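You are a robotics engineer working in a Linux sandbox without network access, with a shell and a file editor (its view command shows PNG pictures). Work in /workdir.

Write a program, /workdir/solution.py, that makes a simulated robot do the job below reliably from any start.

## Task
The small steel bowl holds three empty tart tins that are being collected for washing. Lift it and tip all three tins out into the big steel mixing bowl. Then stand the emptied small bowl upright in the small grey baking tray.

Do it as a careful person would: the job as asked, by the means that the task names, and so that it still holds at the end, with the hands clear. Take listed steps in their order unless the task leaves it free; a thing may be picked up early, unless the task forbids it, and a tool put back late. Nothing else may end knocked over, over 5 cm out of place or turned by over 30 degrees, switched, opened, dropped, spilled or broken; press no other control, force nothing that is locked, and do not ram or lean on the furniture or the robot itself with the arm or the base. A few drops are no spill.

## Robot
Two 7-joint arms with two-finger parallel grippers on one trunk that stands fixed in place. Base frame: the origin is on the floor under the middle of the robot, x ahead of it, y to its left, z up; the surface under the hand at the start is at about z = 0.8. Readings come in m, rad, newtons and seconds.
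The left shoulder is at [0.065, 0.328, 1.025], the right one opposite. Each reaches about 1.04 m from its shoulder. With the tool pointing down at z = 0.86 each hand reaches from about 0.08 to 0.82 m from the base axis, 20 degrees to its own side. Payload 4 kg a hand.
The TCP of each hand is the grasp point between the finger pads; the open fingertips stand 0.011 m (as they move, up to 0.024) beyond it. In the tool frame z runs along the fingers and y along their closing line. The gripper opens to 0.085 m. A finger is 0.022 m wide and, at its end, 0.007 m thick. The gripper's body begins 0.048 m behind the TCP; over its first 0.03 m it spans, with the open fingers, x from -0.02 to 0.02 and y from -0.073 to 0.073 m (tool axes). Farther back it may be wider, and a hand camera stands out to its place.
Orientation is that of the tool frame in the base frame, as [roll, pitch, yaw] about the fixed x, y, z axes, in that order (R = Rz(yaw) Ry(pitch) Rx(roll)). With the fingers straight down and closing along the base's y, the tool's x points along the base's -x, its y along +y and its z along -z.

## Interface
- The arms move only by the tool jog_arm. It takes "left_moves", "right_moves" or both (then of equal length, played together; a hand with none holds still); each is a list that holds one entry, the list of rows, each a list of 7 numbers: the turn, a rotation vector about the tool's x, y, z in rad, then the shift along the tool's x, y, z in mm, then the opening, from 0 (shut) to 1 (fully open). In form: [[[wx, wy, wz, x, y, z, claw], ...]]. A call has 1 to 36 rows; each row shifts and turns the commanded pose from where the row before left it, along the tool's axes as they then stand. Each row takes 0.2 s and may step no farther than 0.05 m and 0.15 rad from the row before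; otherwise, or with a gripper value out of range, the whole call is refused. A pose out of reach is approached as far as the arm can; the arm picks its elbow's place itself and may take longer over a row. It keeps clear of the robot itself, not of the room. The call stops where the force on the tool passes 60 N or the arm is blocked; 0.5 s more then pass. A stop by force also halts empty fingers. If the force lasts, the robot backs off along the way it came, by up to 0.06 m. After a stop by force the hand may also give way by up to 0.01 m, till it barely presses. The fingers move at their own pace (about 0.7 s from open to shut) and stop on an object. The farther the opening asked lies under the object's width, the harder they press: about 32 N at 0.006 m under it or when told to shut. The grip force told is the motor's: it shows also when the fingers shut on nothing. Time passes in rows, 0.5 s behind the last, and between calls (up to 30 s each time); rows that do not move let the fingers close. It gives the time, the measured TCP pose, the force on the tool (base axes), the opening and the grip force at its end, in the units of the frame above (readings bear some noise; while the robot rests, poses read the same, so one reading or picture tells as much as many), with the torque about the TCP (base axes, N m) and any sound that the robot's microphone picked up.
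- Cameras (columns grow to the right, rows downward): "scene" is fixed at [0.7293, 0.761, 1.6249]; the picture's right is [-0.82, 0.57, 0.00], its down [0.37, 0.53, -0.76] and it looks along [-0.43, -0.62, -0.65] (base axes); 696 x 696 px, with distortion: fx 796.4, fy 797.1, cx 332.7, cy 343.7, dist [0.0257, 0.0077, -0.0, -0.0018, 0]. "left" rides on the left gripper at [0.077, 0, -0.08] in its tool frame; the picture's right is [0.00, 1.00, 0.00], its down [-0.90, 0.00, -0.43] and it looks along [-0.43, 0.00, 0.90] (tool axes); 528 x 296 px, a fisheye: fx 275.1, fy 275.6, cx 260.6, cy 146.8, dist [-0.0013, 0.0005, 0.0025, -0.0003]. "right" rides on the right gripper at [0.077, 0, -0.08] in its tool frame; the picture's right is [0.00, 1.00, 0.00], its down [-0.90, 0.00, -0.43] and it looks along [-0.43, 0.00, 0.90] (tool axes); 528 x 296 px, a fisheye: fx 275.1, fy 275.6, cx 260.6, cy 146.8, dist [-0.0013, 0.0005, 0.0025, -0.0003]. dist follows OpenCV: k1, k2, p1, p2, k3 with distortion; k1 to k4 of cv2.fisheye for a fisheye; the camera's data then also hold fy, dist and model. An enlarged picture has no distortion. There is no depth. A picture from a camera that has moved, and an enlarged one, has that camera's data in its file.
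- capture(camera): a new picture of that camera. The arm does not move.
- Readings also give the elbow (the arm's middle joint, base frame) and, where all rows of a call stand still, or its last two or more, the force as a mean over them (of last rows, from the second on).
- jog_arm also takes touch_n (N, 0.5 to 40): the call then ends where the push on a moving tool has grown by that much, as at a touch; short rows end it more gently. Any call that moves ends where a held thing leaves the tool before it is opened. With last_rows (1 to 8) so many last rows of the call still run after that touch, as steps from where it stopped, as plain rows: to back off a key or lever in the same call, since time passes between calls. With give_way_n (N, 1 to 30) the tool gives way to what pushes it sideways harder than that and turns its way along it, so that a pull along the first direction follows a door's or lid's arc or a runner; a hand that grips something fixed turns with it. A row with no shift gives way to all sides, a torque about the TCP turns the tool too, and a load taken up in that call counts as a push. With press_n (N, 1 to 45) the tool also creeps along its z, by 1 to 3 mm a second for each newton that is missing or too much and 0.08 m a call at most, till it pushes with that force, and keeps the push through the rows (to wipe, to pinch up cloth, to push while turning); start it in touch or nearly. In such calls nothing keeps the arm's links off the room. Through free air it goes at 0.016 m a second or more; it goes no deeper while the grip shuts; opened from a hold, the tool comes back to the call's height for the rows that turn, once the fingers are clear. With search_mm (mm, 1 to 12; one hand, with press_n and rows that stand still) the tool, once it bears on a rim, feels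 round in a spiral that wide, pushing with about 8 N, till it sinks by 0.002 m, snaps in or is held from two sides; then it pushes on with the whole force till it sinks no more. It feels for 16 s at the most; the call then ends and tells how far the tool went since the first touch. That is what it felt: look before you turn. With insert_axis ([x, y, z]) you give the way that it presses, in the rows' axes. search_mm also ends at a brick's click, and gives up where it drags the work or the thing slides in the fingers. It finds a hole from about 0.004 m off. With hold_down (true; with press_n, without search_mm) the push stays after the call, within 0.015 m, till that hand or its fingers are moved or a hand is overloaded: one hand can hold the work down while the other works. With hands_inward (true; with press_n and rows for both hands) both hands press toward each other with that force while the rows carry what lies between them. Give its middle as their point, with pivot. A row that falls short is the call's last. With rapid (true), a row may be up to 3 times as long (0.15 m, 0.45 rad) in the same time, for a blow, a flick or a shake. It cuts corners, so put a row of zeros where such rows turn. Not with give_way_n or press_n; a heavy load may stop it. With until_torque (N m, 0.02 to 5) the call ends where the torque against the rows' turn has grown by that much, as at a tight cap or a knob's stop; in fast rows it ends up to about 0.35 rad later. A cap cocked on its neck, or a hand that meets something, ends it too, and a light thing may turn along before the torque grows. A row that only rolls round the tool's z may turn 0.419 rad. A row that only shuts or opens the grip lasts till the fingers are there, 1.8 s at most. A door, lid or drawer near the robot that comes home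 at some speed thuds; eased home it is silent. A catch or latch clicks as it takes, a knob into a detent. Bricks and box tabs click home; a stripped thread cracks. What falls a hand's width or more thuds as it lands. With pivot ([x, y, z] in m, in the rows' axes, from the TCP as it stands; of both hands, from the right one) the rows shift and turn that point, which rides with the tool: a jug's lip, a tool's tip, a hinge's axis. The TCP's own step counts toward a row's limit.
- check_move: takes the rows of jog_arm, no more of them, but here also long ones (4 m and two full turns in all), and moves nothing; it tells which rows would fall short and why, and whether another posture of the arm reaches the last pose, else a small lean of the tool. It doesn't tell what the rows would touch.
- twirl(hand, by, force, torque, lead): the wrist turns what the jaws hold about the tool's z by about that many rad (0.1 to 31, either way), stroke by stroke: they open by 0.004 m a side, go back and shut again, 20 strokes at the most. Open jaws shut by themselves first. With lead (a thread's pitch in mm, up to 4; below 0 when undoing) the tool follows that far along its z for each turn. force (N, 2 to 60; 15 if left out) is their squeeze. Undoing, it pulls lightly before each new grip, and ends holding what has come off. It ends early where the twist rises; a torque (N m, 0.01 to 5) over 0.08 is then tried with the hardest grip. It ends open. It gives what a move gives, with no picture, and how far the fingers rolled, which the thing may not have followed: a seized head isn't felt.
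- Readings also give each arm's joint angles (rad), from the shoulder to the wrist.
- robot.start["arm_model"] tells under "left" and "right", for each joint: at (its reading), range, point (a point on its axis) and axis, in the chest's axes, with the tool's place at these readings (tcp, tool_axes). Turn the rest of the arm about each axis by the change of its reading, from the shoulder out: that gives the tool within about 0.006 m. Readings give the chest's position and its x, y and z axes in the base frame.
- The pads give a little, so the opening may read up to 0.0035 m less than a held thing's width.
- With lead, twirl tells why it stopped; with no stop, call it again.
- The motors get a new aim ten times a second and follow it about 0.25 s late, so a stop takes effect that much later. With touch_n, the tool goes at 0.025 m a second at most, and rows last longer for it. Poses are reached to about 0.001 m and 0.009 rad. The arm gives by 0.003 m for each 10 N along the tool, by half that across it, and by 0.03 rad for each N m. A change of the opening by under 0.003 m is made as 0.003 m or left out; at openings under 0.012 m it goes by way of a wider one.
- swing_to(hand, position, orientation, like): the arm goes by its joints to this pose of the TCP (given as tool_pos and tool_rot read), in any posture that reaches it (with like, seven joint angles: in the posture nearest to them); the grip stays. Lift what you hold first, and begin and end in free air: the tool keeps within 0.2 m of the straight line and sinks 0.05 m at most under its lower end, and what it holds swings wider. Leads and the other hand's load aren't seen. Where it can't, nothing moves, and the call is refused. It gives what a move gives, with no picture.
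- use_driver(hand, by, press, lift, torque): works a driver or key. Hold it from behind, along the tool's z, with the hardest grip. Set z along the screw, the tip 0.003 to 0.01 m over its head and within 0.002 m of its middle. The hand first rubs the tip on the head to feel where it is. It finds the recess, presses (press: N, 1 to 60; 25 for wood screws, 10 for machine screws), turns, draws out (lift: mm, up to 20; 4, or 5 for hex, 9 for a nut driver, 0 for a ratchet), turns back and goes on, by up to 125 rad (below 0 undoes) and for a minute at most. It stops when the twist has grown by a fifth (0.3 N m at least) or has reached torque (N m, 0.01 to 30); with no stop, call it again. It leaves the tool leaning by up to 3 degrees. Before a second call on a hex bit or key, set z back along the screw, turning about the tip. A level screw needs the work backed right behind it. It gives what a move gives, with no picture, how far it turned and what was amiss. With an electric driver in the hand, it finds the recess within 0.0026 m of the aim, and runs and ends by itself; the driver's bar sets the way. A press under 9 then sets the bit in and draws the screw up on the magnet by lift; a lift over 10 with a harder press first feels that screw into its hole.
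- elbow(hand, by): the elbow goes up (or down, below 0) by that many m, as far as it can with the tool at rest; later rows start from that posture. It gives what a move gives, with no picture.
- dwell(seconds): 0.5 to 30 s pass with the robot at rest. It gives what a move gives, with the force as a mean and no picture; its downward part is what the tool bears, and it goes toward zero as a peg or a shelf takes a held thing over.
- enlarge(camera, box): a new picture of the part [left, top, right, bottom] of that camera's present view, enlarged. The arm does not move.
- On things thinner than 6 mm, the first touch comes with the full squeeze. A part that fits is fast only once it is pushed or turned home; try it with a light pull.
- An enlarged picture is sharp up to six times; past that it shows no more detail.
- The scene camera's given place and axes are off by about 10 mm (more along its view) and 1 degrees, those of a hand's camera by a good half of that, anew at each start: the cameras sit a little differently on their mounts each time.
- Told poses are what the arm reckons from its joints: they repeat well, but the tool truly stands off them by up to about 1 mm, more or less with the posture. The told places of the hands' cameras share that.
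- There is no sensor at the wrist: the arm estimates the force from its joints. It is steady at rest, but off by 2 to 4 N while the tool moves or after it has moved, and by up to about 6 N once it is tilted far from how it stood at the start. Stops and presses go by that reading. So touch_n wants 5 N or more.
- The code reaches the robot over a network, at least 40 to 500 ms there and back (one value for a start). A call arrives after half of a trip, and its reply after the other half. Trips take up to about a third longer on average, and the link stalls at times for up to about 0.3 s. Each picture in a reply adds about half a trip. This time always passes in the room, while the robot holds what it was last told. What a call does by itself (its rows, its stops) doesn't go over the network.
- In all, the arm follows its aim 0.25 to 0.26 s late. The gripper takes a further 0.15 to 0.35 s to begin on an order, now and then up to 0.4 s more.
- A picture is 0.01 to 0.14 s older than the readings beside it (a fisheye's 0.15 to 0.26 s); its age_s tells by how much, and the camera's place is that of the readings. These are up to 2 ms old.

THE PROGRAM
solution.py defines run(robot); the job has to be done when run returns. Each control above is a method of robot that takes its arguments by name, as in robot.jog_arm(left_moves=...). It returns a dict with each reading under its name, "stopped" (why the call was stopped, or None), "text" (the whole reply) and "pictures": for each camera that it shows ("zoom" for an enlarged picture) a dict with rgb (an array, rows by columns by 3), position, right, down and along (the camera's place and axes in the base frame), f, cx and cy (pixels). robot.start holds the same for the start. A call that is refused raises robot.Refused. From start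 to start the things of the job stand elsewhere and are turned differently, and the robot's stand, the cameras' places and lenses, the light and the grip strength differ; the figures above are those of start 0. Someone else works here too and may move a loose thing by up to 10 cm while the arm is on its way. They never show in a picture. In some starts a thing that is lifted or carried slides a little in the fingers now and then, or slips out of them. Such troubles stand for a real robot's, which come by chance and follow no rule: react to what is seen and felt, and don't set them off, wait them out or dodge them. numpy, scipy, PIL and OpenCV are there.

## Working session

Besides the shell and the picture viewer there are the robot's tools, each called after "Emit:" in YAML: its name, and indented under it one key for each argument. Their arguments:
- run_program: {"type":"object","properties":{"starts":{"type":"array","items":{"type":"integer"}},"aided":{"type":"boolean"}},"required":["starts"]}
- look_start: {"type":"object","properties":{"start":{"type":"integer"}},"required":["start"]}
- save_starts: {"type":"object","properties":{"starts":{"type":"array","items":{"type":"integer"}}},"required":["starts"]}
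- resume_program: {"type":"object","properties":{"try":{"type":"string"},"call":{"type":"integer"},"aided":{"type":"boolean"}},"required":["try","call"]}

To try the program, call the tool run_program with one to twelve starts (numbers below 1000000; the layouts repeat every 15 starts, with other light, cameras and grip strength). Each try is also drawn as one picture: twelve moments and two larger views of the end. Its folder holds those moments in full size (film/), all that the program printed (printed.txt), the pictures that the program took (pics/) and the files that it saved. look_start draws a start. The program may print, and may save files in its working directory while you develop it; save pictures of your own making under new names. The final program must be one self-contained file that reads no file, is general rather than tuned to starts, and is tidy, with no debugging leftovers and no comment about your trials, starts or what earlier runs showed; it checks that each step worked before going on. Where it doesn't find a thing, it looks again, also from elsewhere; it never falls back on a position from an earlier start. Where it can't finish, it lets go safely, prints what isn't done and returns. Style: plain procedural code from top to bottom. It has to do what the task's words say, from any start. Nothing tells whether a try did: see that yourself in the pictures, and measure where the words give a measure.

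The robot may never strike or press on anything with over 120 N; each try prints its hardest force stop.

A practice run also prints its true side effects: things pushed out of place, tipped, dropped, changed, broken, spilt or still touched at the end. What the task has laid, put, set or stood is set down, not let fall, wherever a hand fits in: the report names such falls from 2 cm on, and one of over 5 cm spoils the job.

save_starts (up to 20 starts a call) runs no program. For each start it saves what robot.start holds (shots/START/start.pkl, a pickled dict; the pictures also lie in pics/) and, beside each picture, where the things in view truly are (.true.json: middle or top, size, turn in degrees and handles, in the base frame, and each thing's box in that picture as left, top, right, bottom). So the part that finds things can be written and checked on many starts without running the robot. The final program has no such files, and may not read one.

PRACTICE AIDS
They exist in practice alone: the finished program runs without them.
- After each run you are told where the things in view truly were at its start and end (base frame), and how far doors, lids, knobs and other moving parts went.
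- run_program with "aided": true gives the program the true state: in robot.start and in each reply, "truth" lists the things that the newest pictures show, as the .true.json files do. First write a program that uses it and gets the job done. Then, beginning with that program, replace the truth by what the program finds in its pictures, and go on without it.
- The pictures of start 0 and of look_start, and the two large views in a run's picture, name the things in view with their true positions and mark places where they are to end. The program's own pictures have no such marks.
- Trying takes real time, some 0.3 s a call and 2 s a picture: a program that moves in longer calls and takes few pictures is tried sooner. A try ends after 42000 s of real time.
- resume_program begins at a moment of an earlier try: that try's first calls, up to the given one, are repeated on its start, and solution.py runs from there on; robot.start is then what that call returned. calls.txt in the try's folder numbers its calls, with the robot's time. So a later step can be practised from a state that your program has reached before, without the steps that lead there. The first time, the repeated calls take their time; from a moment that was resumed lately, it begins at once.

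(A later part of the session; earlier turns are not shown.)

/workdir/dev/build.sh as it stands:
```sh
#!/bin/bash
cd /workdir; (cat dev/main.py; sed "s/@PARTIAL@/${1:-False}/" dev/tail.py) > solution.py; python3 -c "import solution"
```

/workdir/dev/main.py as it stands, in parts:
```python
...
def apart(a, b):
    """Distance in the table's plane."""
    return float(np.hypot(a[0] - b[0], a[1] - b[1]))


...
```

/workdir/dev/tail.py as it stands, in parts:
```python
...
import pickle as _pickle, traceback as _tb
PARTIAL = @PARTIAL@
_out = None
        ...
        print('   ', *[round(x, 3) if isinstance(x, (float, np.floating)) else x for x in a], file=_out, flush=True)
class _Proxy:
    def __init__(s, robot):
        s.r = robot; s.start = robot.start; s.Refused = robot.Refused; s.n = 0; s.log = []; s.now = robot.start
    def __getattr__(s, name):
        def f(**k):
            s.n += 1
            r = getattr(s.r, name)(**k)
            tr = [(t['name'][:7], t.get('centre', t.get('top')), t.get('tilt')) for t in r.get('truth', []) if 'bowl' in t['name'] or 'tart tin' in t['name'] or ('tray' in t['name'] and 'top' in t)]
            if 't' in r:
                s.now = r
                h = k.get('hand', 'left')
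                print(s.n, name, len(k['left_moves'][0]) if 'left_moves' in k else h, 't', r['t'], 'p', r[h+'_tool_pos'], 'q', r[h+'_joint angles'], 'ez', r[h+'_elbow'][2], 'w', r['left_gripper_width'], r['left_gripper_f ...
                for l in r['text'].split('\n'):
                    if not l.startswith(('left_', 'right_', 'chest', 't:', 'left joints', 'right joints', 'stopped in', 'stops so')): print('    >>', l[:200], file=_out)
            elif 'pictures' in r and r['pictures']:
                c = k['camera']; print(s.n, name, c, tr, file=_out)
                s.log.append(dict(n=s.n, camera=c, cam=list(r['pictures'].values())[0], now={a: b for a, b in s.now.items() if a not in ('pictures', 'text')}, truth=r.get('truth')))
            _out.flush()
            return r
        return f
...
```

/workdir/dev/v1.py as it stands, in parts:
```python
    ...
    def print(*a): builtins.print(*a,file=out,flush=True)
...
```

Emit:
run_program:
  starts: [125,123,130,121,128,120,122,124,126,127,129,131]
  aided: true

```text
start 125: the program ran to its end; ended at 62 s after 31 calls; force stops 0; side effects: none; picture: runs/009_start125/film.png
truly, at the start (base frame, m): small steel bowl middle [0.418, 0.3, 0.83], turned 55.0 degrees; steel mixing bowl middle [0.384, 0.063, 0.845], turned -138.0 degrees; bright tart tin middle [0.418, 0.3, 0.819], turned 57.0 degrees; small baking tray top [0.448, -0.254, 0.803], turned 97.0 degrees; small baking tray middle [0.448, -0.254, 0.808], turned 97.0 degrees; tart shell middle [0.62, -0.084, 0.841], turned 33.0 degrees; tart shell middle [0.651, -0.15, 0.841], turned 63.0 degrees; tart shell middle [0.692, 0.011, 0.901], turned 161.0 degrees; tart shell middle [0.664, 0.08, 0.901], turned -26.0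 degrees; tart shell middle [0.631, 0.043, 0.841], turned 150.0 degrees; tart shell middle [0.699, -0.202, 0.871], turned -22.0 degrees
truly, at the end (base frame, m): small steel bowl middle [0.449, -0.256, 0.834], turned -101.0 degrees; steel mixing bowl middle [0.384, 0.063, 0.845], turned -138.0 degrees; bright tart tin middle [0.388, 0.079, 0.832], turned -13.0 degrees; browned tart tin middle [0.362, 0.045, 0.825], turned -8.0 degrees; bright tart tin middle [0.382, 0.059, 0.811], turned -97.0 degrees; small baking tray top [0.448, -0.254, 0.803], turned 97.0 degrees; small baking tray middle [0.448, -0.254, 0.808], turned 97.0 degrees; tart shell middle [0.658, -0.141, 0.871], turned -161.0 degrees; tart shell middle [0.62, -0.084, 0.841], turned 33.0 degrees; tart shell middle [0.651, -0.15, 0.841], turned 63.0 degrees; tart shell middle [0.699, -0.202, 0.871], turned -22.0 degrees; tart shell middle [0.692, 0.011, 0.901], turned 161.0 degrees; tart shell middle [0.631, 0.043, 0.841], turned 150.0 degrees; tart shell middle [0.772, -0.196, 0.871], turned 87.0 degrees; tart shell middle [0.664, 0.08, 0.901], turned -26.0 degrees
Done: the tins are tipped into the mixing bowl and the small bowl stands in the tray.

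start 123: the program ran to its end; ended at 73 s after 31 calls; force stops 0; side effects: none; picture: runs/009_start123/film.png
truly, at the start (base frame, m): small steel bowl middle [0.362, 0.314, 0.83], turned -34.0 degrees; steel mixing bowl middle [0.364, 0.123, 0.845], turned 16.0 degrees; bright tart tin middle [0.362, 0.314, 0.819], turned -32.0 degrees; small baking tray top [0.418, -0.26, 0.803], turned 96.0 degrees; tart shell middle [0.593, -0.093, 0.841], turned 32.0 degrees; tart shell middle [0.629, -0.151, 0.871], turned -162.0 degrees; custard jug middle [0.565, 0.232, 0.86], turned -94.0 degrees; small baking tray middle [0.418, -0.26, 0.808], turned 96.0 degrees; tart shell middle [0.666, 0.001, 0.901], turned 160.0 degrees; tart shell middle [0.639, 0.07, 0.901], turned -27.0 degrees; tart shell middle [0.605, 0.033, 0.841], turned 149.0 degrees
truly, at the end (base frame, m): small steel bowl middle [0.42, -0.264, 0.834], turned 122.0 degrees; steel mixing bowl middle [0.364, 0.123, 0.845], turned 17.0 degrees; bright tart tin middle [0.348, 0.123, 0.824], turned -177.0 degrees; browned tart tin middle [0.348, 0.122, 0.828], turned -175.0 degrees; bright tart tin middle [0.362, 0.121, 0.811], turned 58.0 degrees; small baking tray top [0.418, -0.26, 0.803], turned 96.0 degrees; small baking tray middle [0.418, -0.26, 0.808], turned 96.0 degrees; tart shell middle [0.629, -0.151, 0.871], turned -162.0 degrees; tart shell middle [0.593, -0.093, 0.841], turned 32.0 degrees; tart shell middle [0.622, -0.16, 0.841], turned 62.0 degrees; tart shell middle [0.669, -0.212, 0.871], turned -23.0 degrees; tart shell middle [0.666, 0.001, 0.901], turned 160.0 degrees; tart shell middle [0.605, 0.033, 0.841], turned 149.0 degrees; tart shell middle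 [0.639, 0.07, 0.901], turned -27.0 degrees; tart shell middle [0.742, -0.207, 0.871], turned 86.0 degrees; tart shell middle [0.737, -0.011, 0.901], turned -172.0 degrees
Done: the tins are tipped into the mixing bowl and the small bowl stands in the tray.

start 130: the program ran to its end; ended at 67 s after 34 calls; force stops 0; side effects: none; picture: runs/009_start130/film.png
truly, at the start (base frame, m): small steel bowl middle [0.358, 0.469, 0.83], turned 104.0 degrees; steel mixing bowl middle [0.289, 0.215, 0.845], turned 71.0 degrees; bright tart tin middle [0.358, 0.469, 0.819], turned 105.0 degrees; small baking tray top [0.365, -0.241, 0.803], turned 97.0 degrees; tart shell middle [0.581, 0.093, 0.901], turned -26.0 degrees; tart shell middle [0.609, 0.024, 0.901], turned 161.0 degrees; tart shell middle [0.548, 0.055, 0.841], turned 150.0 degrees; tart shell middle [0.537, -0.071, 0.841], turned 33.0 degrees; tart shell middle [0.626, 0.15, 0.901], turned -48.0 degrees; tart shell middle [0.653, 0.083, 0.901], turned -86.0 degrees; tart shell middle [0.589, 0.116, 0.841], turned 101.0 degrees; tart shell middle [0.68, 0.014, 0.901], turned -171.0 degrees; custard jug middle [0.504, 0.253, 0.86], turned -93.0 degrees; tart shell middle [0.698, 0.139, 0.901], turned 92.0 degrees; tart shell middle [0.616, -0.189, 0.871], turned -22.0 degrees; tart shell middle [0.725, 0.072, 0.901], turned 113.0 degrees
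truly, at the end (base frame, m): small steel bowl middle [0.369, -0.239, 0.834], turned -124.0 degrees; steel mixing bowl middle [0.289, 0.215, 0.845], turned 71.0 degrees; bright tart tin middle [0.313, 0.215, 0.835], turned 40.0 degrees; browned tart tin middle [0.278, 0.192, 0.825], turned -32.0 degrees; small baking tray top [0.365, -0.241, 0.803], turned 97.0 degrees; small baking tray middle [0.365, -0.241, 0.808], turned 97.0 degrees; tart shell middle [0.575, -0.129, 0.871], turned -161.0 degrees; tart shell middle [0.537, -0.071, 0.841], turned 33.0 degrees; tart shell middle [0.616, -0.189, 0.871], turned -22.0 degrees; tart shell middle [0.609, 0.024, 0.901], turned 161.0 degrees; tart shell middle [0.689, -0.183, 0.871], turned 87.0 degrees; tart shell middle [0.581, 0.093, 0.901], turned -26.0 degrees; tart shell middle [0.68, 0.014, 0.901], turned -171.0 degrees; pastry brush middle [0.57, -0.489, 0.806], turned 101.0 degrees
Done: the tins are tipped into the mixing bowl and the small bowl stands in the tray.

start 121: the program ran to its end; ended at 66 s after 35 calls; force stops 0; side effects: none; picture: runs/009_start121/film.png
truly, at the start (base frame, m): small steel bowl middle [0.297, 0.277, 0.83], turned -54.0 degrees; steel mixing bowl middle [0.384, 0.067, 0.845], turned 98.0 degrees; bright tart tin middle [0.297, 0.277, 0.819], turned -52.0 degrees; small baking tray top [0.442, -0.22, 0.803], turned 96.0 degrees; small baking tray middle [0.442, -0.22, 0.808], turned 96.0 degrees; tart shell middle [0.617, -0.052, 0.841], turned 33.0 degrees; tart shell middle [0.653, -0.11, 0.871], turned -162.0 degrees; tart shell middle [0.646, -0.119, 0.841], turned 62.0 degrees; tart shell middle [0.689, 0.042, 0.901], turned 160.0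 degrees; tart shell middle [0.663, 0.111, 0.901], turned -27.0 degrees; tart shell middle [0.694, -0.171, 0.871], turned -22.0 degrees; tart shell middle [0.629, 0.074, 0.841], turned 149.0 degrees
truly, at the end (base frame, m): small steel bowl middle [0.434, -0.235, 0.834], turned 104.0 degrees; steel mixing bowl middle [0.384, 0.067, 0.845], turned 98.0 degrees; bright tart tin middle [0.388, 0.074, 0.832], turned -166.0 degrees; browned tart tin middle [0.384, 0.067, 0.824], turned -142.0 degrees; bright tart tin middle [0.382, 0.063, 0.811], turned 27.0 degrees; small baking tray top [0.442, -0.22, 0.803], turned 96.0 degrees; small baking tray middle [0.442, -0.22, 0.808], turned 96.0 degrees; tart shell middle [0.653, -0.11, 0.871], turned -162.0 degrees; tart shell middle [0.617, -0.052, 0.841], turned 33.0 degrees; tart shell middle [0.646, -0.119, 0.841], turned 62.0 degrees; tart shell middle [0.694, -0.171, 0.871], turned -22.0 degrees; tart shell middle [0.689, 0.042, 0.901], turned 160.0 degrees; tart shell middle [0.629, 0.074, 0.841], turned 149.0 degrees; tart shell middle [0.767, -0.166, 0.871], turned 86.0 degrees; tart shell middle [0.663, 0.111, 0.901], turned -27.0 degrees
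Done: the tins are tipped into the mixing bowl and the small bowl stands in the tray.

start 128: the program ran to its end; ended at 72 s after 34 calls; force stops 0; side effects: none; picture: runs/009_start128/film.png
truly, at the start (base frame, m): small steel bowl middle [0.238, 0.43, 0.83], turned -68.0 degrees; steel mixing bowl middle [0.356, 0.269, 0.845], turned 99.0 degrees; bright tart tin middle [0.238, 0.43, 0.819], turned -66.0 degrees; small baking tray top [0.409, -0.225, 0.803], turned 96.0 degrees; tart shell middle [0.628, 0.107, 0.901], turned -27.0 degrees; tart shell middle [0.655, 0.038, 0.901], turned 161.0 degrees; tart shell middle [0.595, 0.07, 0.841], turned 149.0 degrees; tart shell middle [0.583, -0.057, 0.841], turned 33.0 degrees
truly, at the end (base frame, m): small steel bowl middle [0.407, -0.227, 0.834], turned 56.0 degrees; steel mixing bowl middle [0.356, 0.269, 0.845], turned 99.0 degrees; bright tart tin middle [0.358, 0.275, 0.831], turned -150.0 degrees; browned tart tin middle [0.354, 0.268, 0.824], turned 150.0 degrees; bright tart tin middle [0.353, 0.266, 0.811], turned 132.0 degrees; small baking tray top [0.409, -0.225, 0.803], turned 96.0 degrees; small baking tray middle [0.409, -0.225, 0.808], turned 96.0 degrees; tart shell middle [0.62, -0.114, 0.871], turned -162.0 degrees; tart shell middle [0.583, -0.057, 0.841], turned 33.0 degrees; tart shell middle [0.66, -0.175, 0.871], turned -22.0 degrees; tart shell middle [0.655, 0.038, 0.901], turned 161.0 degrees; tart shell middle [0.595, 0.07, 0.841], turned 149.0 degrees; tart shell middle [0.733, -0.17, 0.871], turned 86.0 degrees; tart shell middle [0.628, 0.107, 0.901], turned -27.0 degrees; tart shell middle [0.727, 0.027, 0.901], turned -171.0 degrees
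Done: the tins are tipped into the mixing bowl and the small bowl stands in the tray.

start 120: the program ran to its end; ended at 76 s after 31 calls; force stops 0; side effects: none; picture: runs/009_start120/film.png
truly, at the start (base frame, m): small steel bowl middle [0.3, 0.489, 0.83], turned 52.0 degrees; steel mixing bowl middle [0.38, 0.082, 0.845], turned 81.0 degrees; bright tart tin middle [0.3, 0.489, 0.819], turned 53.0 degrees; small baking tray top [0.421, -0.26, 0.803], turned 92.0 degrees; tart shell middle [0.606, -0.102, 0.841], turned 29.0 degrees; small baking tray middle [0.421, -0.26, 0.808], turned 92.0 degrees; tart shell middle [0.661, 0.058, 0.901], turned -30.0 degrees; tart shell middle [0.684, -0.013, 0.901], turned 157.0 degrees; custard jug middle [0.596, 0.223, 0.86], turned -98.0 degrees; tart shell middle [0.625, 0.023, 0.841], turned 146.0 degrees; tart shell middle [0.631, -0.171, 0.841], turned 59.0 degrees; tart shell middle [0.675, -0.226, 0.871], turned -26.0 degrees
truly, at the end (base frame, m): small steel bowl middle [0.425, -0.265, 0.834], turned 177.0 degrees; steel mixing bowl middle [0.38, 0.082, 0.845], turned 81.0 degrees; bright tart tin middle [0.383, 0.095, 0.829], turned -64.0 degrees; browned tart tin middle [0.366, 0.053, 0.827], turned -72.0 degrees; bright tart tin middle [0.376, 0.079, 0.811], turned 8.0 degrees; small baking tray top [0.421, -0.26, 0.803], turned 92.0 degrees; small baking tray middle [0.421, -0.26, 0.808], turned 92.0 degrees; tart shell middle [0.639, -0.163, 0.871], turned -165.0 degrees; tart shell middle [0.606, -0.102, 0.841], turned 29.0 degrees; tart shell middle [0.631, -0.171, 0.841], turned 59.0 degrees; tart shell middle [0.675, -0.226, 0.871], turned -26.0 degrees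; tart shell middle [0.684, -0.013, 0.901], turned 157.0 degrees; tart shell middle [0.625, 0.023, 0.841], turned 146.0 degrees; tart shell middle [0.749, -0.225, 0.871], turned 83.0 degrees; tart shell middle [0.661, 0.058, 0.901], turned -30.0 degrees; pastry brush middle [0.608, -0.522, 0.806], turned 96.0 degrees
Done: the tins are tipped into the mixing bowl and the small bowl stands in the tray.

start 122: the program ran to its end; ended at 71 s after 31 calls; force stops 0; side effects: none; picture: runs/009_start122/film.png
truly, at the start (base frame, m): small steel bowl middle [0.338, 0.241, 0.83], turned 164.0 degrees; steel mixing bowl middle [0.355, -0.043, 0.845], turned 14.0 degrees; browned tart tin middle [0.338, 0.241, 0.815], turned 164.0 degrees; bright tart tin middle [0.338, 0.241, 0.819], turned 166.0 degrees; small baking tray top [0.381, -0.331, 0.803], turned 93.0 degrees; custard jug middle [0.554, 0.152, 0.86], turned -97.0 degrees; tart shell middle [0.564, -0.174, 0.841], turned 29.0 degrees; small baking tray middle [0.381, -0.331, 0.808], turned 93.0 degrees; tart shell middle [0.59, -0.242, 0.841], turned 59.0 degrees; tart shell middle [0.634, -0.297, 0.871], turned -26.0 degrees; tart shell middle [0.62, -0.013, 0.901], turned -30.0 degrees; tart shell middle [0.642, -0.084, 0.901], turned 157.0 degrees; tart shell middle [0.669, 0.041, 0.901], turned -52.0 degrees; tart shell middle [0.584, -0.048, 0.841], turned 146.0 degrees; tart shell middle [0.708, -0.296, 0.871], turned 83.0 degrees; tart shell middle [0.629, 0.009, 0.841], turned 97.0 degrees
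truly, at the end (base frame, m): small steel bowl middle [0.377, -0.33, 0.834], turned -26.0 degrees; steel mixing bowl middle [0.355, -0.043, 0.845], turned 14.0 degrees; bright tart tin middle [0.345, -0.039, 0.828], turned 52.0 degrees; browned tart tin middle [0.345, -0.039, 0.824], turned 52.0 degrees; bright tart tin middle [0.354, -0.046, 0.811], turned -151.0 degrees; small baking tray top [0.381, -0.331, 0.803], turned 93.0 degrees; small baking tray middle [0.381, -0.331, 0.808], turned 93.0 degrees; tart shell middle [0.598, -0.234, 0.871], turned -165.0 degrees; tart shell middle [0.564, -0.174, 0.841], turned 29.0 degrees; tart shell middle [0.59, -0.242, 0.841], turned 59.0 degrees; tart shell middle [0.634, -0.297, 0.871], turned -26.0 degrees; tart shell middle [0.642, -0.084, 0.901], turned 157.0 degrees; tart shell middle [0.584, -0.048, 0.841], turned 146.0 degrees; tart shell middle [0.62, -0.013, 0.901], turned -30.0 degrees; tart shell middle [0.708, -0.296, 0.871], turned 83.0 degrees; pastry brush middle [0.568, -0.593, 0.806], turned 97.0 degrees
Done: the tins are tipped into the mixing bowl and the small bowl stands in the tray.

start 124: the program ran to its end; ended at 67 s after 34 calls; force stops 0; side effects: none; picture: runs/009_start124/film.png
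truly, at the start (base frame, m): small steel bowl middle [0.199, 0.411, 0.83], turned -173.0 degrees; steel mixing bowl middle [0.275, 0.143, 0.845], turned -1.0 degrees; browned tart tin middle [0.199, 0.411, 0.815], turned -173.0 degrees; bright tart tin middle [0.199, 0.411, 0.819], turned -172.0 degrees; small baking tray top [0.359, -0.267, 0.803], turned 96.0 degrees; tart shell middle [0.577, 0.065, 0.901], turned -26.0 degrees; tart shell middle [0.604, -0.003, 0.901], turned 161.0 degrees; tart shell middle [0.544, 0.028, 0.841], turned 150.0 degrees; tart shell middle [0.532, -0.098, 0.841], turned 33.0 degrees; tart shell middle [0.622, 0.122, 0.901], turned -48.0 degrees; tart shell middle [0.649, 0.055, 0.901], turned -86.0 degrees; tart shell middle [0.585, 0.088, 0.841], turned 101.0 degrees; custard jug middle [0.501, 0.226, 0.86], turned -94.0 degrees; tart shell middle [0.676, -0.014, 0.901], turned -171.0 degrees; tart shell middle [0.694, 0.111, 0.901], turned 92.0 degrees; tart shell middle [0.72, 0.043, 0.901], turned 112.0 degrees
truly, at the end (base frame, m): small steel bowl middle [0.353, -0.262, 0.834], turned -54.0 degrees; steel mixing bowl middle [0.275, 0.143, 0.845], turned -1.0 degrees; bright tart tin middle [0.273, 0.16, 0.834], turned -2.0 degrees; small baking tray top [0.359, -0.267, 0.803], turned 96.0 degrees; small baking tray middle [0.359, -0.267, 0.808], turned 96.0 degrees; tart shell middle [0.569, -0.156, 0.871], turned -162.0 degrees; tart shell middle [0.532, -0.098, 0.841], turned 33.0 degrees; tart shell middle [0.61, -0.217, 0.871], turned -22.0 degrees; tart shell middle [0.604, -0.003, 0.901], turned 161.0 degrees; tart shell middle [0.544, 0.028, 0.841], turned 150.0 degrees; tart shell middle [0.577, 0.065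, 0.901], turned -26.0 degrees; tart shell middle [0.683, -0.211, 0.871], turned 87.0 degrees; pastry brush middle [0.562, -0.516, 0.806], turned 100.0 degrees; tart shell middle [0.676, -0.014, 0.901], turned -171.0 degrees
Done: the tins are tipped into the mixing bowl and the small bowl stands in the tray.

start 126: the program ran to its end; ended at 64 s after 31 calls; force stops 0; side effects: none; picture: runs/009_start126/film.png
truly, at the start (base frame, m): small steel bowl middle [0.357, 0.439, 0.83], turned -89.0 degrees; steel mixing bowl middle [0.393, -0.013, 0.845], turned 58.0 degrees; bright tart tin middle [0.357, 0.439, 0.819], turned -88.0 degrees; small baking tray top [0.428, -0.295, 0.803], turned 92.0 degrees; custard jug middle [0.609, 0.186, 0.86], turned -98.0 degrees; small baking tray middle [0.428, -0.295, 0.808], turned 92.0 degrees; tart shell middle [0.673, 0.019, 0.901], turned -31.0 degrees; tart shell middle [0.615, -0.14, 0.841], turned 28.0 degrees; tart shell middle [0.722, 0.073, 0.901], turned -53.0 degrees; tart shell middle [0.694, -0.051, 0.901], turned 156.0 degrees; tart shell middle [0.639, -0.209, 0.841], turned 58.0 degrees; tart shell middle [0.636, -0.015, 0.841], turned 145.0 degrees; tart shell middle [0.683, 0.042, 0.841], turned 96.0 degrees; grey rag middle [0.654, 0.362, 0.813], its own corners [[0.686, 0.349, 0.801], [0.677, 0.43, 0.816], [0.642, 0.45, 0.817], [0.597, 0.286, 0.801]], 35% lying open
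truly, at the end (base frame, m): small steel bowl middle [0.424, -0.291, 0.834], turned 51.0 degrees; steel mixing bowl middle [0.393, -0.013, 0.845], turned 58.0 degrees; bright tart tin middle [0.392, 0.008, 0.836], turned 168.0 degrees; browned tart tin middle [0.396, -0.031, 0.824], turned -166.0 degrees; bright tart tin middle [0.392, -0.016, 0.811], turned 163.0 degrees; small baking tray top [0.428, -0.295, 0.803], turned 92.0 degrees; small baking tray middle [0.428, -0.295, 0.808], turned 92.0 degrees; tart shell middle [0.647, -0.201, 0.871], turned -166.0 degrees; tart shell middle [0.615, -0.14, 0.841], turned 28.0 degrees; tart shell middle [0.639, -0.209, 0.841], turned 58.0 degrees; tart shell middle [0.683, -0.265, 0.871], turned -27.0 degrees; tart shell middle [0.694, -0.051, 0.901], turned 156.0 degrees; tart shell middle [0.636, -0.015, 0.841], turned 145.0 degrees; tart shell middle [0.673, 0.019, 0.901], turned -31.0 degrees; tart shell middle [0.756, -0.265, 0.871], turned 82.0 degrees
Done: the tins are tipped into the mixing bowl and the small bowl stands in the tray.

start 127: the program ran to its end; ended at 71 s after 34 calls; force stops 0; side effects: none; picture: runs/009_start127/film.png
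truly, at the start (base frame, m): small steel bowl middle [0.279, 0.363, 0.83], turned 70.0 degrees; steel mixing bowl middle [0.335, -0.02, 0.845], turned 164.0 degrees; bright tart tin middle [0.279, 0.363, 0.819], turned 72.0 degrees; small baking tray top [0.3, -0.359, 0.803], turned 83.0 degrees; tart shell middle [0.587, -0.084, 0.901], turned -39.0 degrees; tart shell middle [0.598, -0.157, 0.901], turned 148.0 degrees; tart shell middle [0.546, -0.113, 0.841], turned 137.0 degrees; tart shell middle [0.506, -0.233, 0.841], turned 20.0 degrees; tart shell middle [0.644, -0.038, 0.901], turned -61.0 degrees; tart shell middle [0.654, -0.11, 0.901], turned -99.0 degrees; custard jug middle [0.548, 0.09, 0.86], turned -107.0 degrees; tart shell middle [0.665, -0.183, 0.901], turned 176.0 degrees; tart shell middle [0.6, -0.063, 0.841], turned 88.0 degrees
truly, at the end (base frame, m): small steel bowl middle [0.298, -0.362, 0.834], turned -153.0 degrees; steel mixing bowl middle [0.335, -0.02, 0.845], turned 164.0 degrees; bright tart tin middle [0.329, -0.01, 0.828], turned -86.0 degrees; browned tart tin middle [0.329, -0.01, 0.824], turned -50.0 degrees; bright tart tin middle [0.332, -0.023, 0.811], turned -26.0 degrees; small baking tray top [0.3, -0.359, 0.803], turned 83.0 degrees; small baking tray middle [0.3, -0.359, 0.808], turned 83.0 degrees; tart shell middle [0.53, -0.298, 0.871], turned -175.0 degrees; tart shell middle [0.506, -0.233, 0.841], turned 20.0 degrees; tart shell middle [0.556, -0.366, 0.871], turned -35.0 degrees; pastry brush middle [0.443, -0.648, 0.806], turned 87.0 degrees; tart shell middle [0.598, -0.157, 0.901], turned 148.0 degrees; tart shell middle [0.629, -0.377, 0.871], turned 74.0 degrees; tart shell middle [0.587, -0.084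, 0.901], turned -39.0 degrees; oil cup middle [0.529, -0.728, 0.835], turned 83.0 degrees
Done: the tins are tipped into the mixing bowl and the small bowl stands in the tray.

start 129: the program ran to its end; ended at 65 s after 32 calls; force stops 0; side effects: none; picture: runs/009_start129/film.png
truly, at the start (base frame, m): small steel bowl middle [0.265, 0.26, 0.83], turned 53.0 degrees; steel mixing bowl middle [0.371, 0.044, 0.845], turned 90.0 degrees; bright tart tin middle [0.265, 0.26, 0.811], turned 53.0 degrees; browned tart tin middle [0.265, 0.26, 0.815], turned 53.0 degrees; bright tart tin middle [0.265, 0.26, 0.819], turned 54.0 degrees; small baking tray top [0.343, -0.336, 0.803], turned 88.0 degrees; tart shell middle [0.537, -0.193, 0.841], turned 25.0 degrees; tart shell middle [0.622, -0.109, 0.901], turned 153.0 degrees; tart shell middle [0.604, -0.037, 0.901], turned -34.0 degrees; tart shell middle [0.598, -0.321, 0.871], turned -30.0 degrees; tart shell middle [0.566, -0.069, 0.841], turned 142.0 degrees; tart shell middle [0.691, -0.129, 0.901], turned -179.0 degrees; small baking tray middle [0.343, -0.336, 0.808], turned 88.0 degrees; tart shell middle [0.674, -0.057, 0.901], turned -94.0 degrees; tart shell middle [0.672, -0.325, 0.871], turned 79.0 degrees; tart shell middle [0.657, 0.013, 0.901], turned -56.0 degrees
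truly, at the end (base frame, m): small steel bowl middle [0.343, -0.34, 0.834], turned -144.0 degrees; steel mixing bowl middle [0.371, 0.044, 0.845], turned 90.0 degrees; bright tart tin middle [0.348, 0.048, 0.827], turned -80.0 degrees; browned tart tin middle [0.368, 0.042, 0.816], turned -12.0 degrees; bright tart tin middle [0.371, 0.041, 0.811], turned -11.0 degrees; small baking tray top [0.343, -0.336, 0.803], turned 88.0 degrees; small baking tray middle [0.343, -0.336, 0.808], turned 88.0 degrees; tart shell middle [0.566, -0.255, 0.871], turned -170.0 degrees; tart shell middle [0.537, -0.193, 0.841], turned 25.0 degrees; tart shell middle [0.598, -0.321, 0.871], turned -30.0 degrees; tart shell middle [0.622, -0.109, 0.901], turned 153.0 degrees; tart shell middle [0.566, -0.069, 0.841], turned 142.0 degrees; pastry brush middle [0.51, -0.611, 0.806], turned 92.0 degrees; tart shell middle [0.604, -0.037, 0.901], turned -34.0 degrees; tart shell middle [0.672, -0.325, 0.871], turned 79.0 degrees; tart shell middle [0.691, -0.129, 0.901], turned -179.0 degrees
Done: the tins are tipped into the mixing bowl and the small bowl stands in the tray.

start 131: the program ran to its end; ended at 73 s after 31 calls; force stops 0; side effects: none; picture: runs/009_start131/film.png
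truly, at the start (base frame, m): small steel bowl middle [0.324, 0.31, 0.83], turned 175.0 degrees; steel mixing bowl middle [0.329, 0.053, 0.845], turned 142.0 degrees; bright tart tin middle [0.324, 0.31, 0.819], turned 177.0 degrees; small baking tray top [0.347, -0.312, 0.803], turned 86.0 degrees; custard jug middle [0.572, 0.15, 0.86], turned -104.0 degrees; tart shell middle [0.547, -0.175, 0.841], turned 23.0 degrees; tart shell middle [0.619, -0.022, 0.901], turned -36.0 degrees; tart shell middle [0.634, -0.094, 0.901], turned 151.0 degrees; tart shell middle [0.58, -0.053, 0.841], turned 140.0 degrees; tart shell middle [0.565, -0.246, 0.841], turned 53.0 degrees; small baking tray middle [0.347, -0.312, 0.808], turned 86.0 degrees; tart shell middle [0.674, 0.027, 0.901], turned -58.0 degrees; tart shell middle [0.688, -0.045, 0.901], turned -96.0 degrees; grey rag middle [0.632, 0.321, 0.813], its own corners [[0.663, 0.305, 0.801], [0.662, 0.387, 0.816], [0.628, 0.409, 0.817], [0.569, 0.251, 0.801]], 35% lying open; tart shell middle [0.603, -0.306, 0.871], turned -32.0 degrees; tart shell middle [0.703, -0.117, 0.901], turned 179.0 degrees
truly, at the end (base frame, m): small steel bowl middle [0.346, -0.321, 0.834], turned -32.0 degrees; steel mixing bowl middle [0.329, 0.053, 0.845], turned 142.0 degrees; bright tart tin middle [0.331, 0.068, 0.832], turned 61.0 degrees; browned tart tin middle [0.319, 0.027, 0.825], turned 40.0 degrees; bright tart tin middle [0.327, 0.049, 0.811], turned -157.0 degrees; small baking tray top [0.347, -0.312, 0.803], turned 86.0 degrees; small baking tray middle [0.347, -0.312, 0.808], turned 86.0 degrees; tart shell middle [0.574, -0.239, 0.871], turned -172.0 degrees; tart shell middle [0.547, -0.175, 0.841], turned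 23.0 degrees; tart shell middle [0.603, -0.306, 0.871], turned -32.0 degrees; tart shell middle [0.634, -0.094, 0.901], turned 151.0 degrees; pastry brush middle [0.505, -0.592, 0.806], turned 90.0 degrees; tart shell middle [0.676, -0.312, 0.871], turned 77.0 degrees; tart shell middle [0.619, -0.022, 0.901], turned -36.0 degrees; oil cup middle [0.595, -0.668, 0.835], turned 86.0 degrees
Done: the tins are tipped into the mixing bowl and the small bowl stands in the tray.
```

```bash
cd /workdir; python3 dev/chk.py 'runs/009_*'; for d in runs/009_*; do grep -h "tart\|bright" $d/trace.txt | tail -30 | grep -o "('\(bright \|browned\)', \[[^]]*\], [0-9]*)" | tail -3 | tr '\n' ' '; echo; done | head -3
```

```text
009_start120 ok | ch [0] ridges ['0.0'] rim .96 .54 .95 .96 .95 .83 big .97 .94 tray .94 .94 .94 in ['-0.008 -0.004'] stops 1 w 0.0057 short 0 
009_start121 ok | ch [10] ridges ['0.0'] rim .92 .69 .95 .93 .96 .83 big .91 .92 .97 tray .94 .95 .94 in ['-0.017 0.007'] stops 2 w 0.0041 short 0 
009_start122 ok | ch [0] ridges ['0.0'] rim .98 .52 .98 .98 .96 .93 big .93 .96 tray .92 .93 .94 in ['0.004 0.004'] stops 1 w 0.0053 short 0 
009_start123 ok | ch [0] ridges ['0.0'] rim .98 .56 .98 .99 .98 .87 big .97 .97 tray .92 .94 .94 in ['-0.004 -0.001'] stops 1 w 0.0053 short 0 
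009_start124 ok | ch [0] ridges ['0.0'] rim .95 .50 .98 .96 .88 .81 big .98 .96 .97 tray .92 .92 .94 in ['0.003 0.004'] stops 1 w 0.0053 short 0 
009_start125 ok | ch [-40] ridges ['0.0'] rim .98 .77 .98 .99 .95 .88 big .96 .97 tray .94 .94 .94 in ['-0.005 -0.003'] stops 1 w 0.0056 short 0 
009_start126 ok | ch [0] ridges ['0.0'] rim .86 .56 .99 .93 .97 .80 big .92 .94 tray .93 .94 .94 in ['-0.0 0.004'] stops 1 w 0.0056 short 0 
009_start127 ok | ch [0] ridges ['0.001'] rim .78 .57 .94 .95 .94 .79 big .97 .96 .97 tray .94 .94 .94 in ['0.0 0.002'] stops 1 w 0.006 short 0 
009_start128 ok | ch [0] ridges ['0.0'] rim .88 .52 .92 .96 .96 .84 big .98 .97 .97 tray .94 .94 .94 in ['-0.005 -0.001'] stops 1 w 0.0048 short 0 
009_start129 ok | ch [0] ridges ['0.004'] rim .98 .52 .95 .98 .94 .83 big .98 .97 tray .94 .94 .93 in ['-0.001 0.002'] stops 2 w 0.0047 short 0 
009_start130 ok | ch [0] ridges ['0.0'] rim .97 .52 .98 .99 .97 .89 big .95 .98 .97 tray .93 .94 .94 in ['0.0 -0.004'] stops 1 w 0.0055 short 0 
009_start131 ok | ch [0] ridges ['0.001'] rim .88 .74 .98 .95 .98 .85 big .95 .92 tray .95 .94 .94 in ['-0.012 -0.001'] stops 1 w 0.0043 short 0 
('bright ', [0.376, 0.079, 0.811], 180) ('bright ', [0.376, 0.079, 0.811], 180) ('bright ', [0.376, 0.079, 0.811], 180) 
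('bright ', [0.382, 0.063, 0.811], 180) ('bright ', [0.382, 0.063, 0.811], 180) ('bright ', [0.382, 0.063, 0.811], 180) 
('bright ', [0.345, -0.039, 0.828], 0) ('browned', [0.345, -0.039, 0.824], 0) ('bright ', [0.354, -0.046, 0.811], 180) 
```

```bash
cd /workdir && python3 - <<'E'
s=open('dev/tail.py').read()
s=s.replace("PARTIAL = @PARTIAL@","INJECT = @PARTIAL@   # layout -> held row at which the fingers open")
s=s.replace("s.now = robot.start\n","s.now = robot.start; s.held = 0; s.at = _pick(robot)\n")
s=s.replace("class _Proxy:","""def _pick(robot):
    if not INJECT: return None
    import json
    b = [t['centre'] for t in robot.start['truth'] if t['name'] == 'small steel bowl'][0]
    P = [(.3,.489),(.297,.277),(.338,.241),(.362,.314),(.199,.411),(.418,.3),(.357,.439),(.279,.363),(.238,.43),(.265,.26),(.358,.469),(.324,.31),(.296,.386),(.246,.442),(.25,.432)]
    return INJECT.get(int(np.argmin([apart(b, p) for p in P])))
class _Proxy:""")
s=s.replace("""            s.n += 1
            r = getattr(s.r, name)(**k)
""","""            s.n += 1
            if name == 'jog_arm' and s.at is not None and 0.001 < s.now['left_gripper_width'] < 0.012 and k['left_moves'][0][0][6] == 0:
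                rows = k['left_moves'][0]
                if s.held + len(rows) > s.at:
                    i = s.at - s.held; s.at = None
                    rows = rows[:i + 1]; rows[-1] = rows[-1][:6] + [0.25]
                    q = s.r.jog_arm(left_moves=[rows + [[0] * 6 + [0.25]] * 2]); k = dict(left_moves=[[[0] * 7] * 3])
                    print('INJECTED at', q['left_tool_pos'], file=_out)
                s.held += len(rows)
            r = getattr(s.r, name)(**k)
""")
open('dev/tail.py','w').write(s)
E
grep -E "jog_arm|capture" runs/009_start120/trace.txt | cut -c1-75 | sed -n 5,30p; dev/build.sh "{0:4,1:12,2:17,3:22,4:20,5:30,6:36,7:41,8:50,9:66,10:72,11:80}"
```

```text
7 capture left [('small s', [0.3, 0.489, 0.83], 0), ('steel m', [0.38, 0.08
9 jog_arm 7 t 29.4 p [0.3721, 0.5085, 0.923] q [0.19, 0.644, 0.681, 1.674, 
10 capture left [('small s', [0.3, 0.489, 0.83], 0), ('steel m', [0.38, 0.0
11 jog_arm 8 t 33.9 p [0.3368, 0.5179, 0.8634] q [0.159, 0.691, 0.668, 1.85
12 capture left [('small s', [0.3, 0.489, 0.83], 0), ('steel m', [0.38, 0.0
13 jog_arm 4 t 37.0 p [0.3371, 0.5179, 0.8637] q [0.159, 0.689, 0.668, 1.85
14 jog_arm 7 t 39.3 p [0.3378, 0.5186, 0.9942] q [0.225, 0.483, 0.75, 1.681
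16 jog_arm 24 t 45.3 p [0.3591, 0.0, 1.0051] q [0.895, 0.218, 0.038, 1.773,
17 capture left [('small s', [0.345, 0.03, 0.957], 30), ('steel m', [0.38, 
18 jog_arm 17 t 50.2 p [0.4262, 0.0923, 0.9957] q [-0.159, 0.833, -0.094, 1
19 jog_arm 2 t 51.5 p [0.4262, 0.0924, 0.9962] q [-0.161, 0.834, -0.096, 1.
20 jog_arm 17 t 55.7 p [0.3642, 0.002, 1.0065] q [0.894, 0.22, 0.047, 1.766
21 capture left [('small s', [0.35, 0.032, 0.958], 29), ('steel m', [0.38, 
23 jog_arm 20 t 61.5 p [0.376, -0.2475, 0.9945] q [0.565, 0.644, -0.696, 1.
24 capture right [('small s', [0.421, -0.263, 0.961], 1), ('steel m', [0.38
25 jog_arm 4 t 64.1 p [0.3772, -0.2493, 0.9155] q [0.611, 0.73, -0.607, 1.5
26 jog_arm 14 t 67.9 p [0.379, -0.2497, 0.8678] q [0.648, 0.792, -0.539, 1.
27 jog_arm 4 t 70.6 p [0.3791, -0.2498, 0.8678] q [0.648, 0.792, -0.539, 1.
28 jog_arm 5 t 72.4 p [0.371, -0.2132, 0.9275] q [0.532, 0.66, -0.648, 1.65
29 jog_arm 5 t 74.3 p [0.3713, -0.2139, 1.0506] q [0.473, 0.543, -0.775, 1.
30 capture left [('small s', [0.425, -0.265, 0.834], 0), ('steel m', [0.38,
31 capture left [('small s', [0.425, -0.265, 0.834], 0), ('steel m', [0.38,
```

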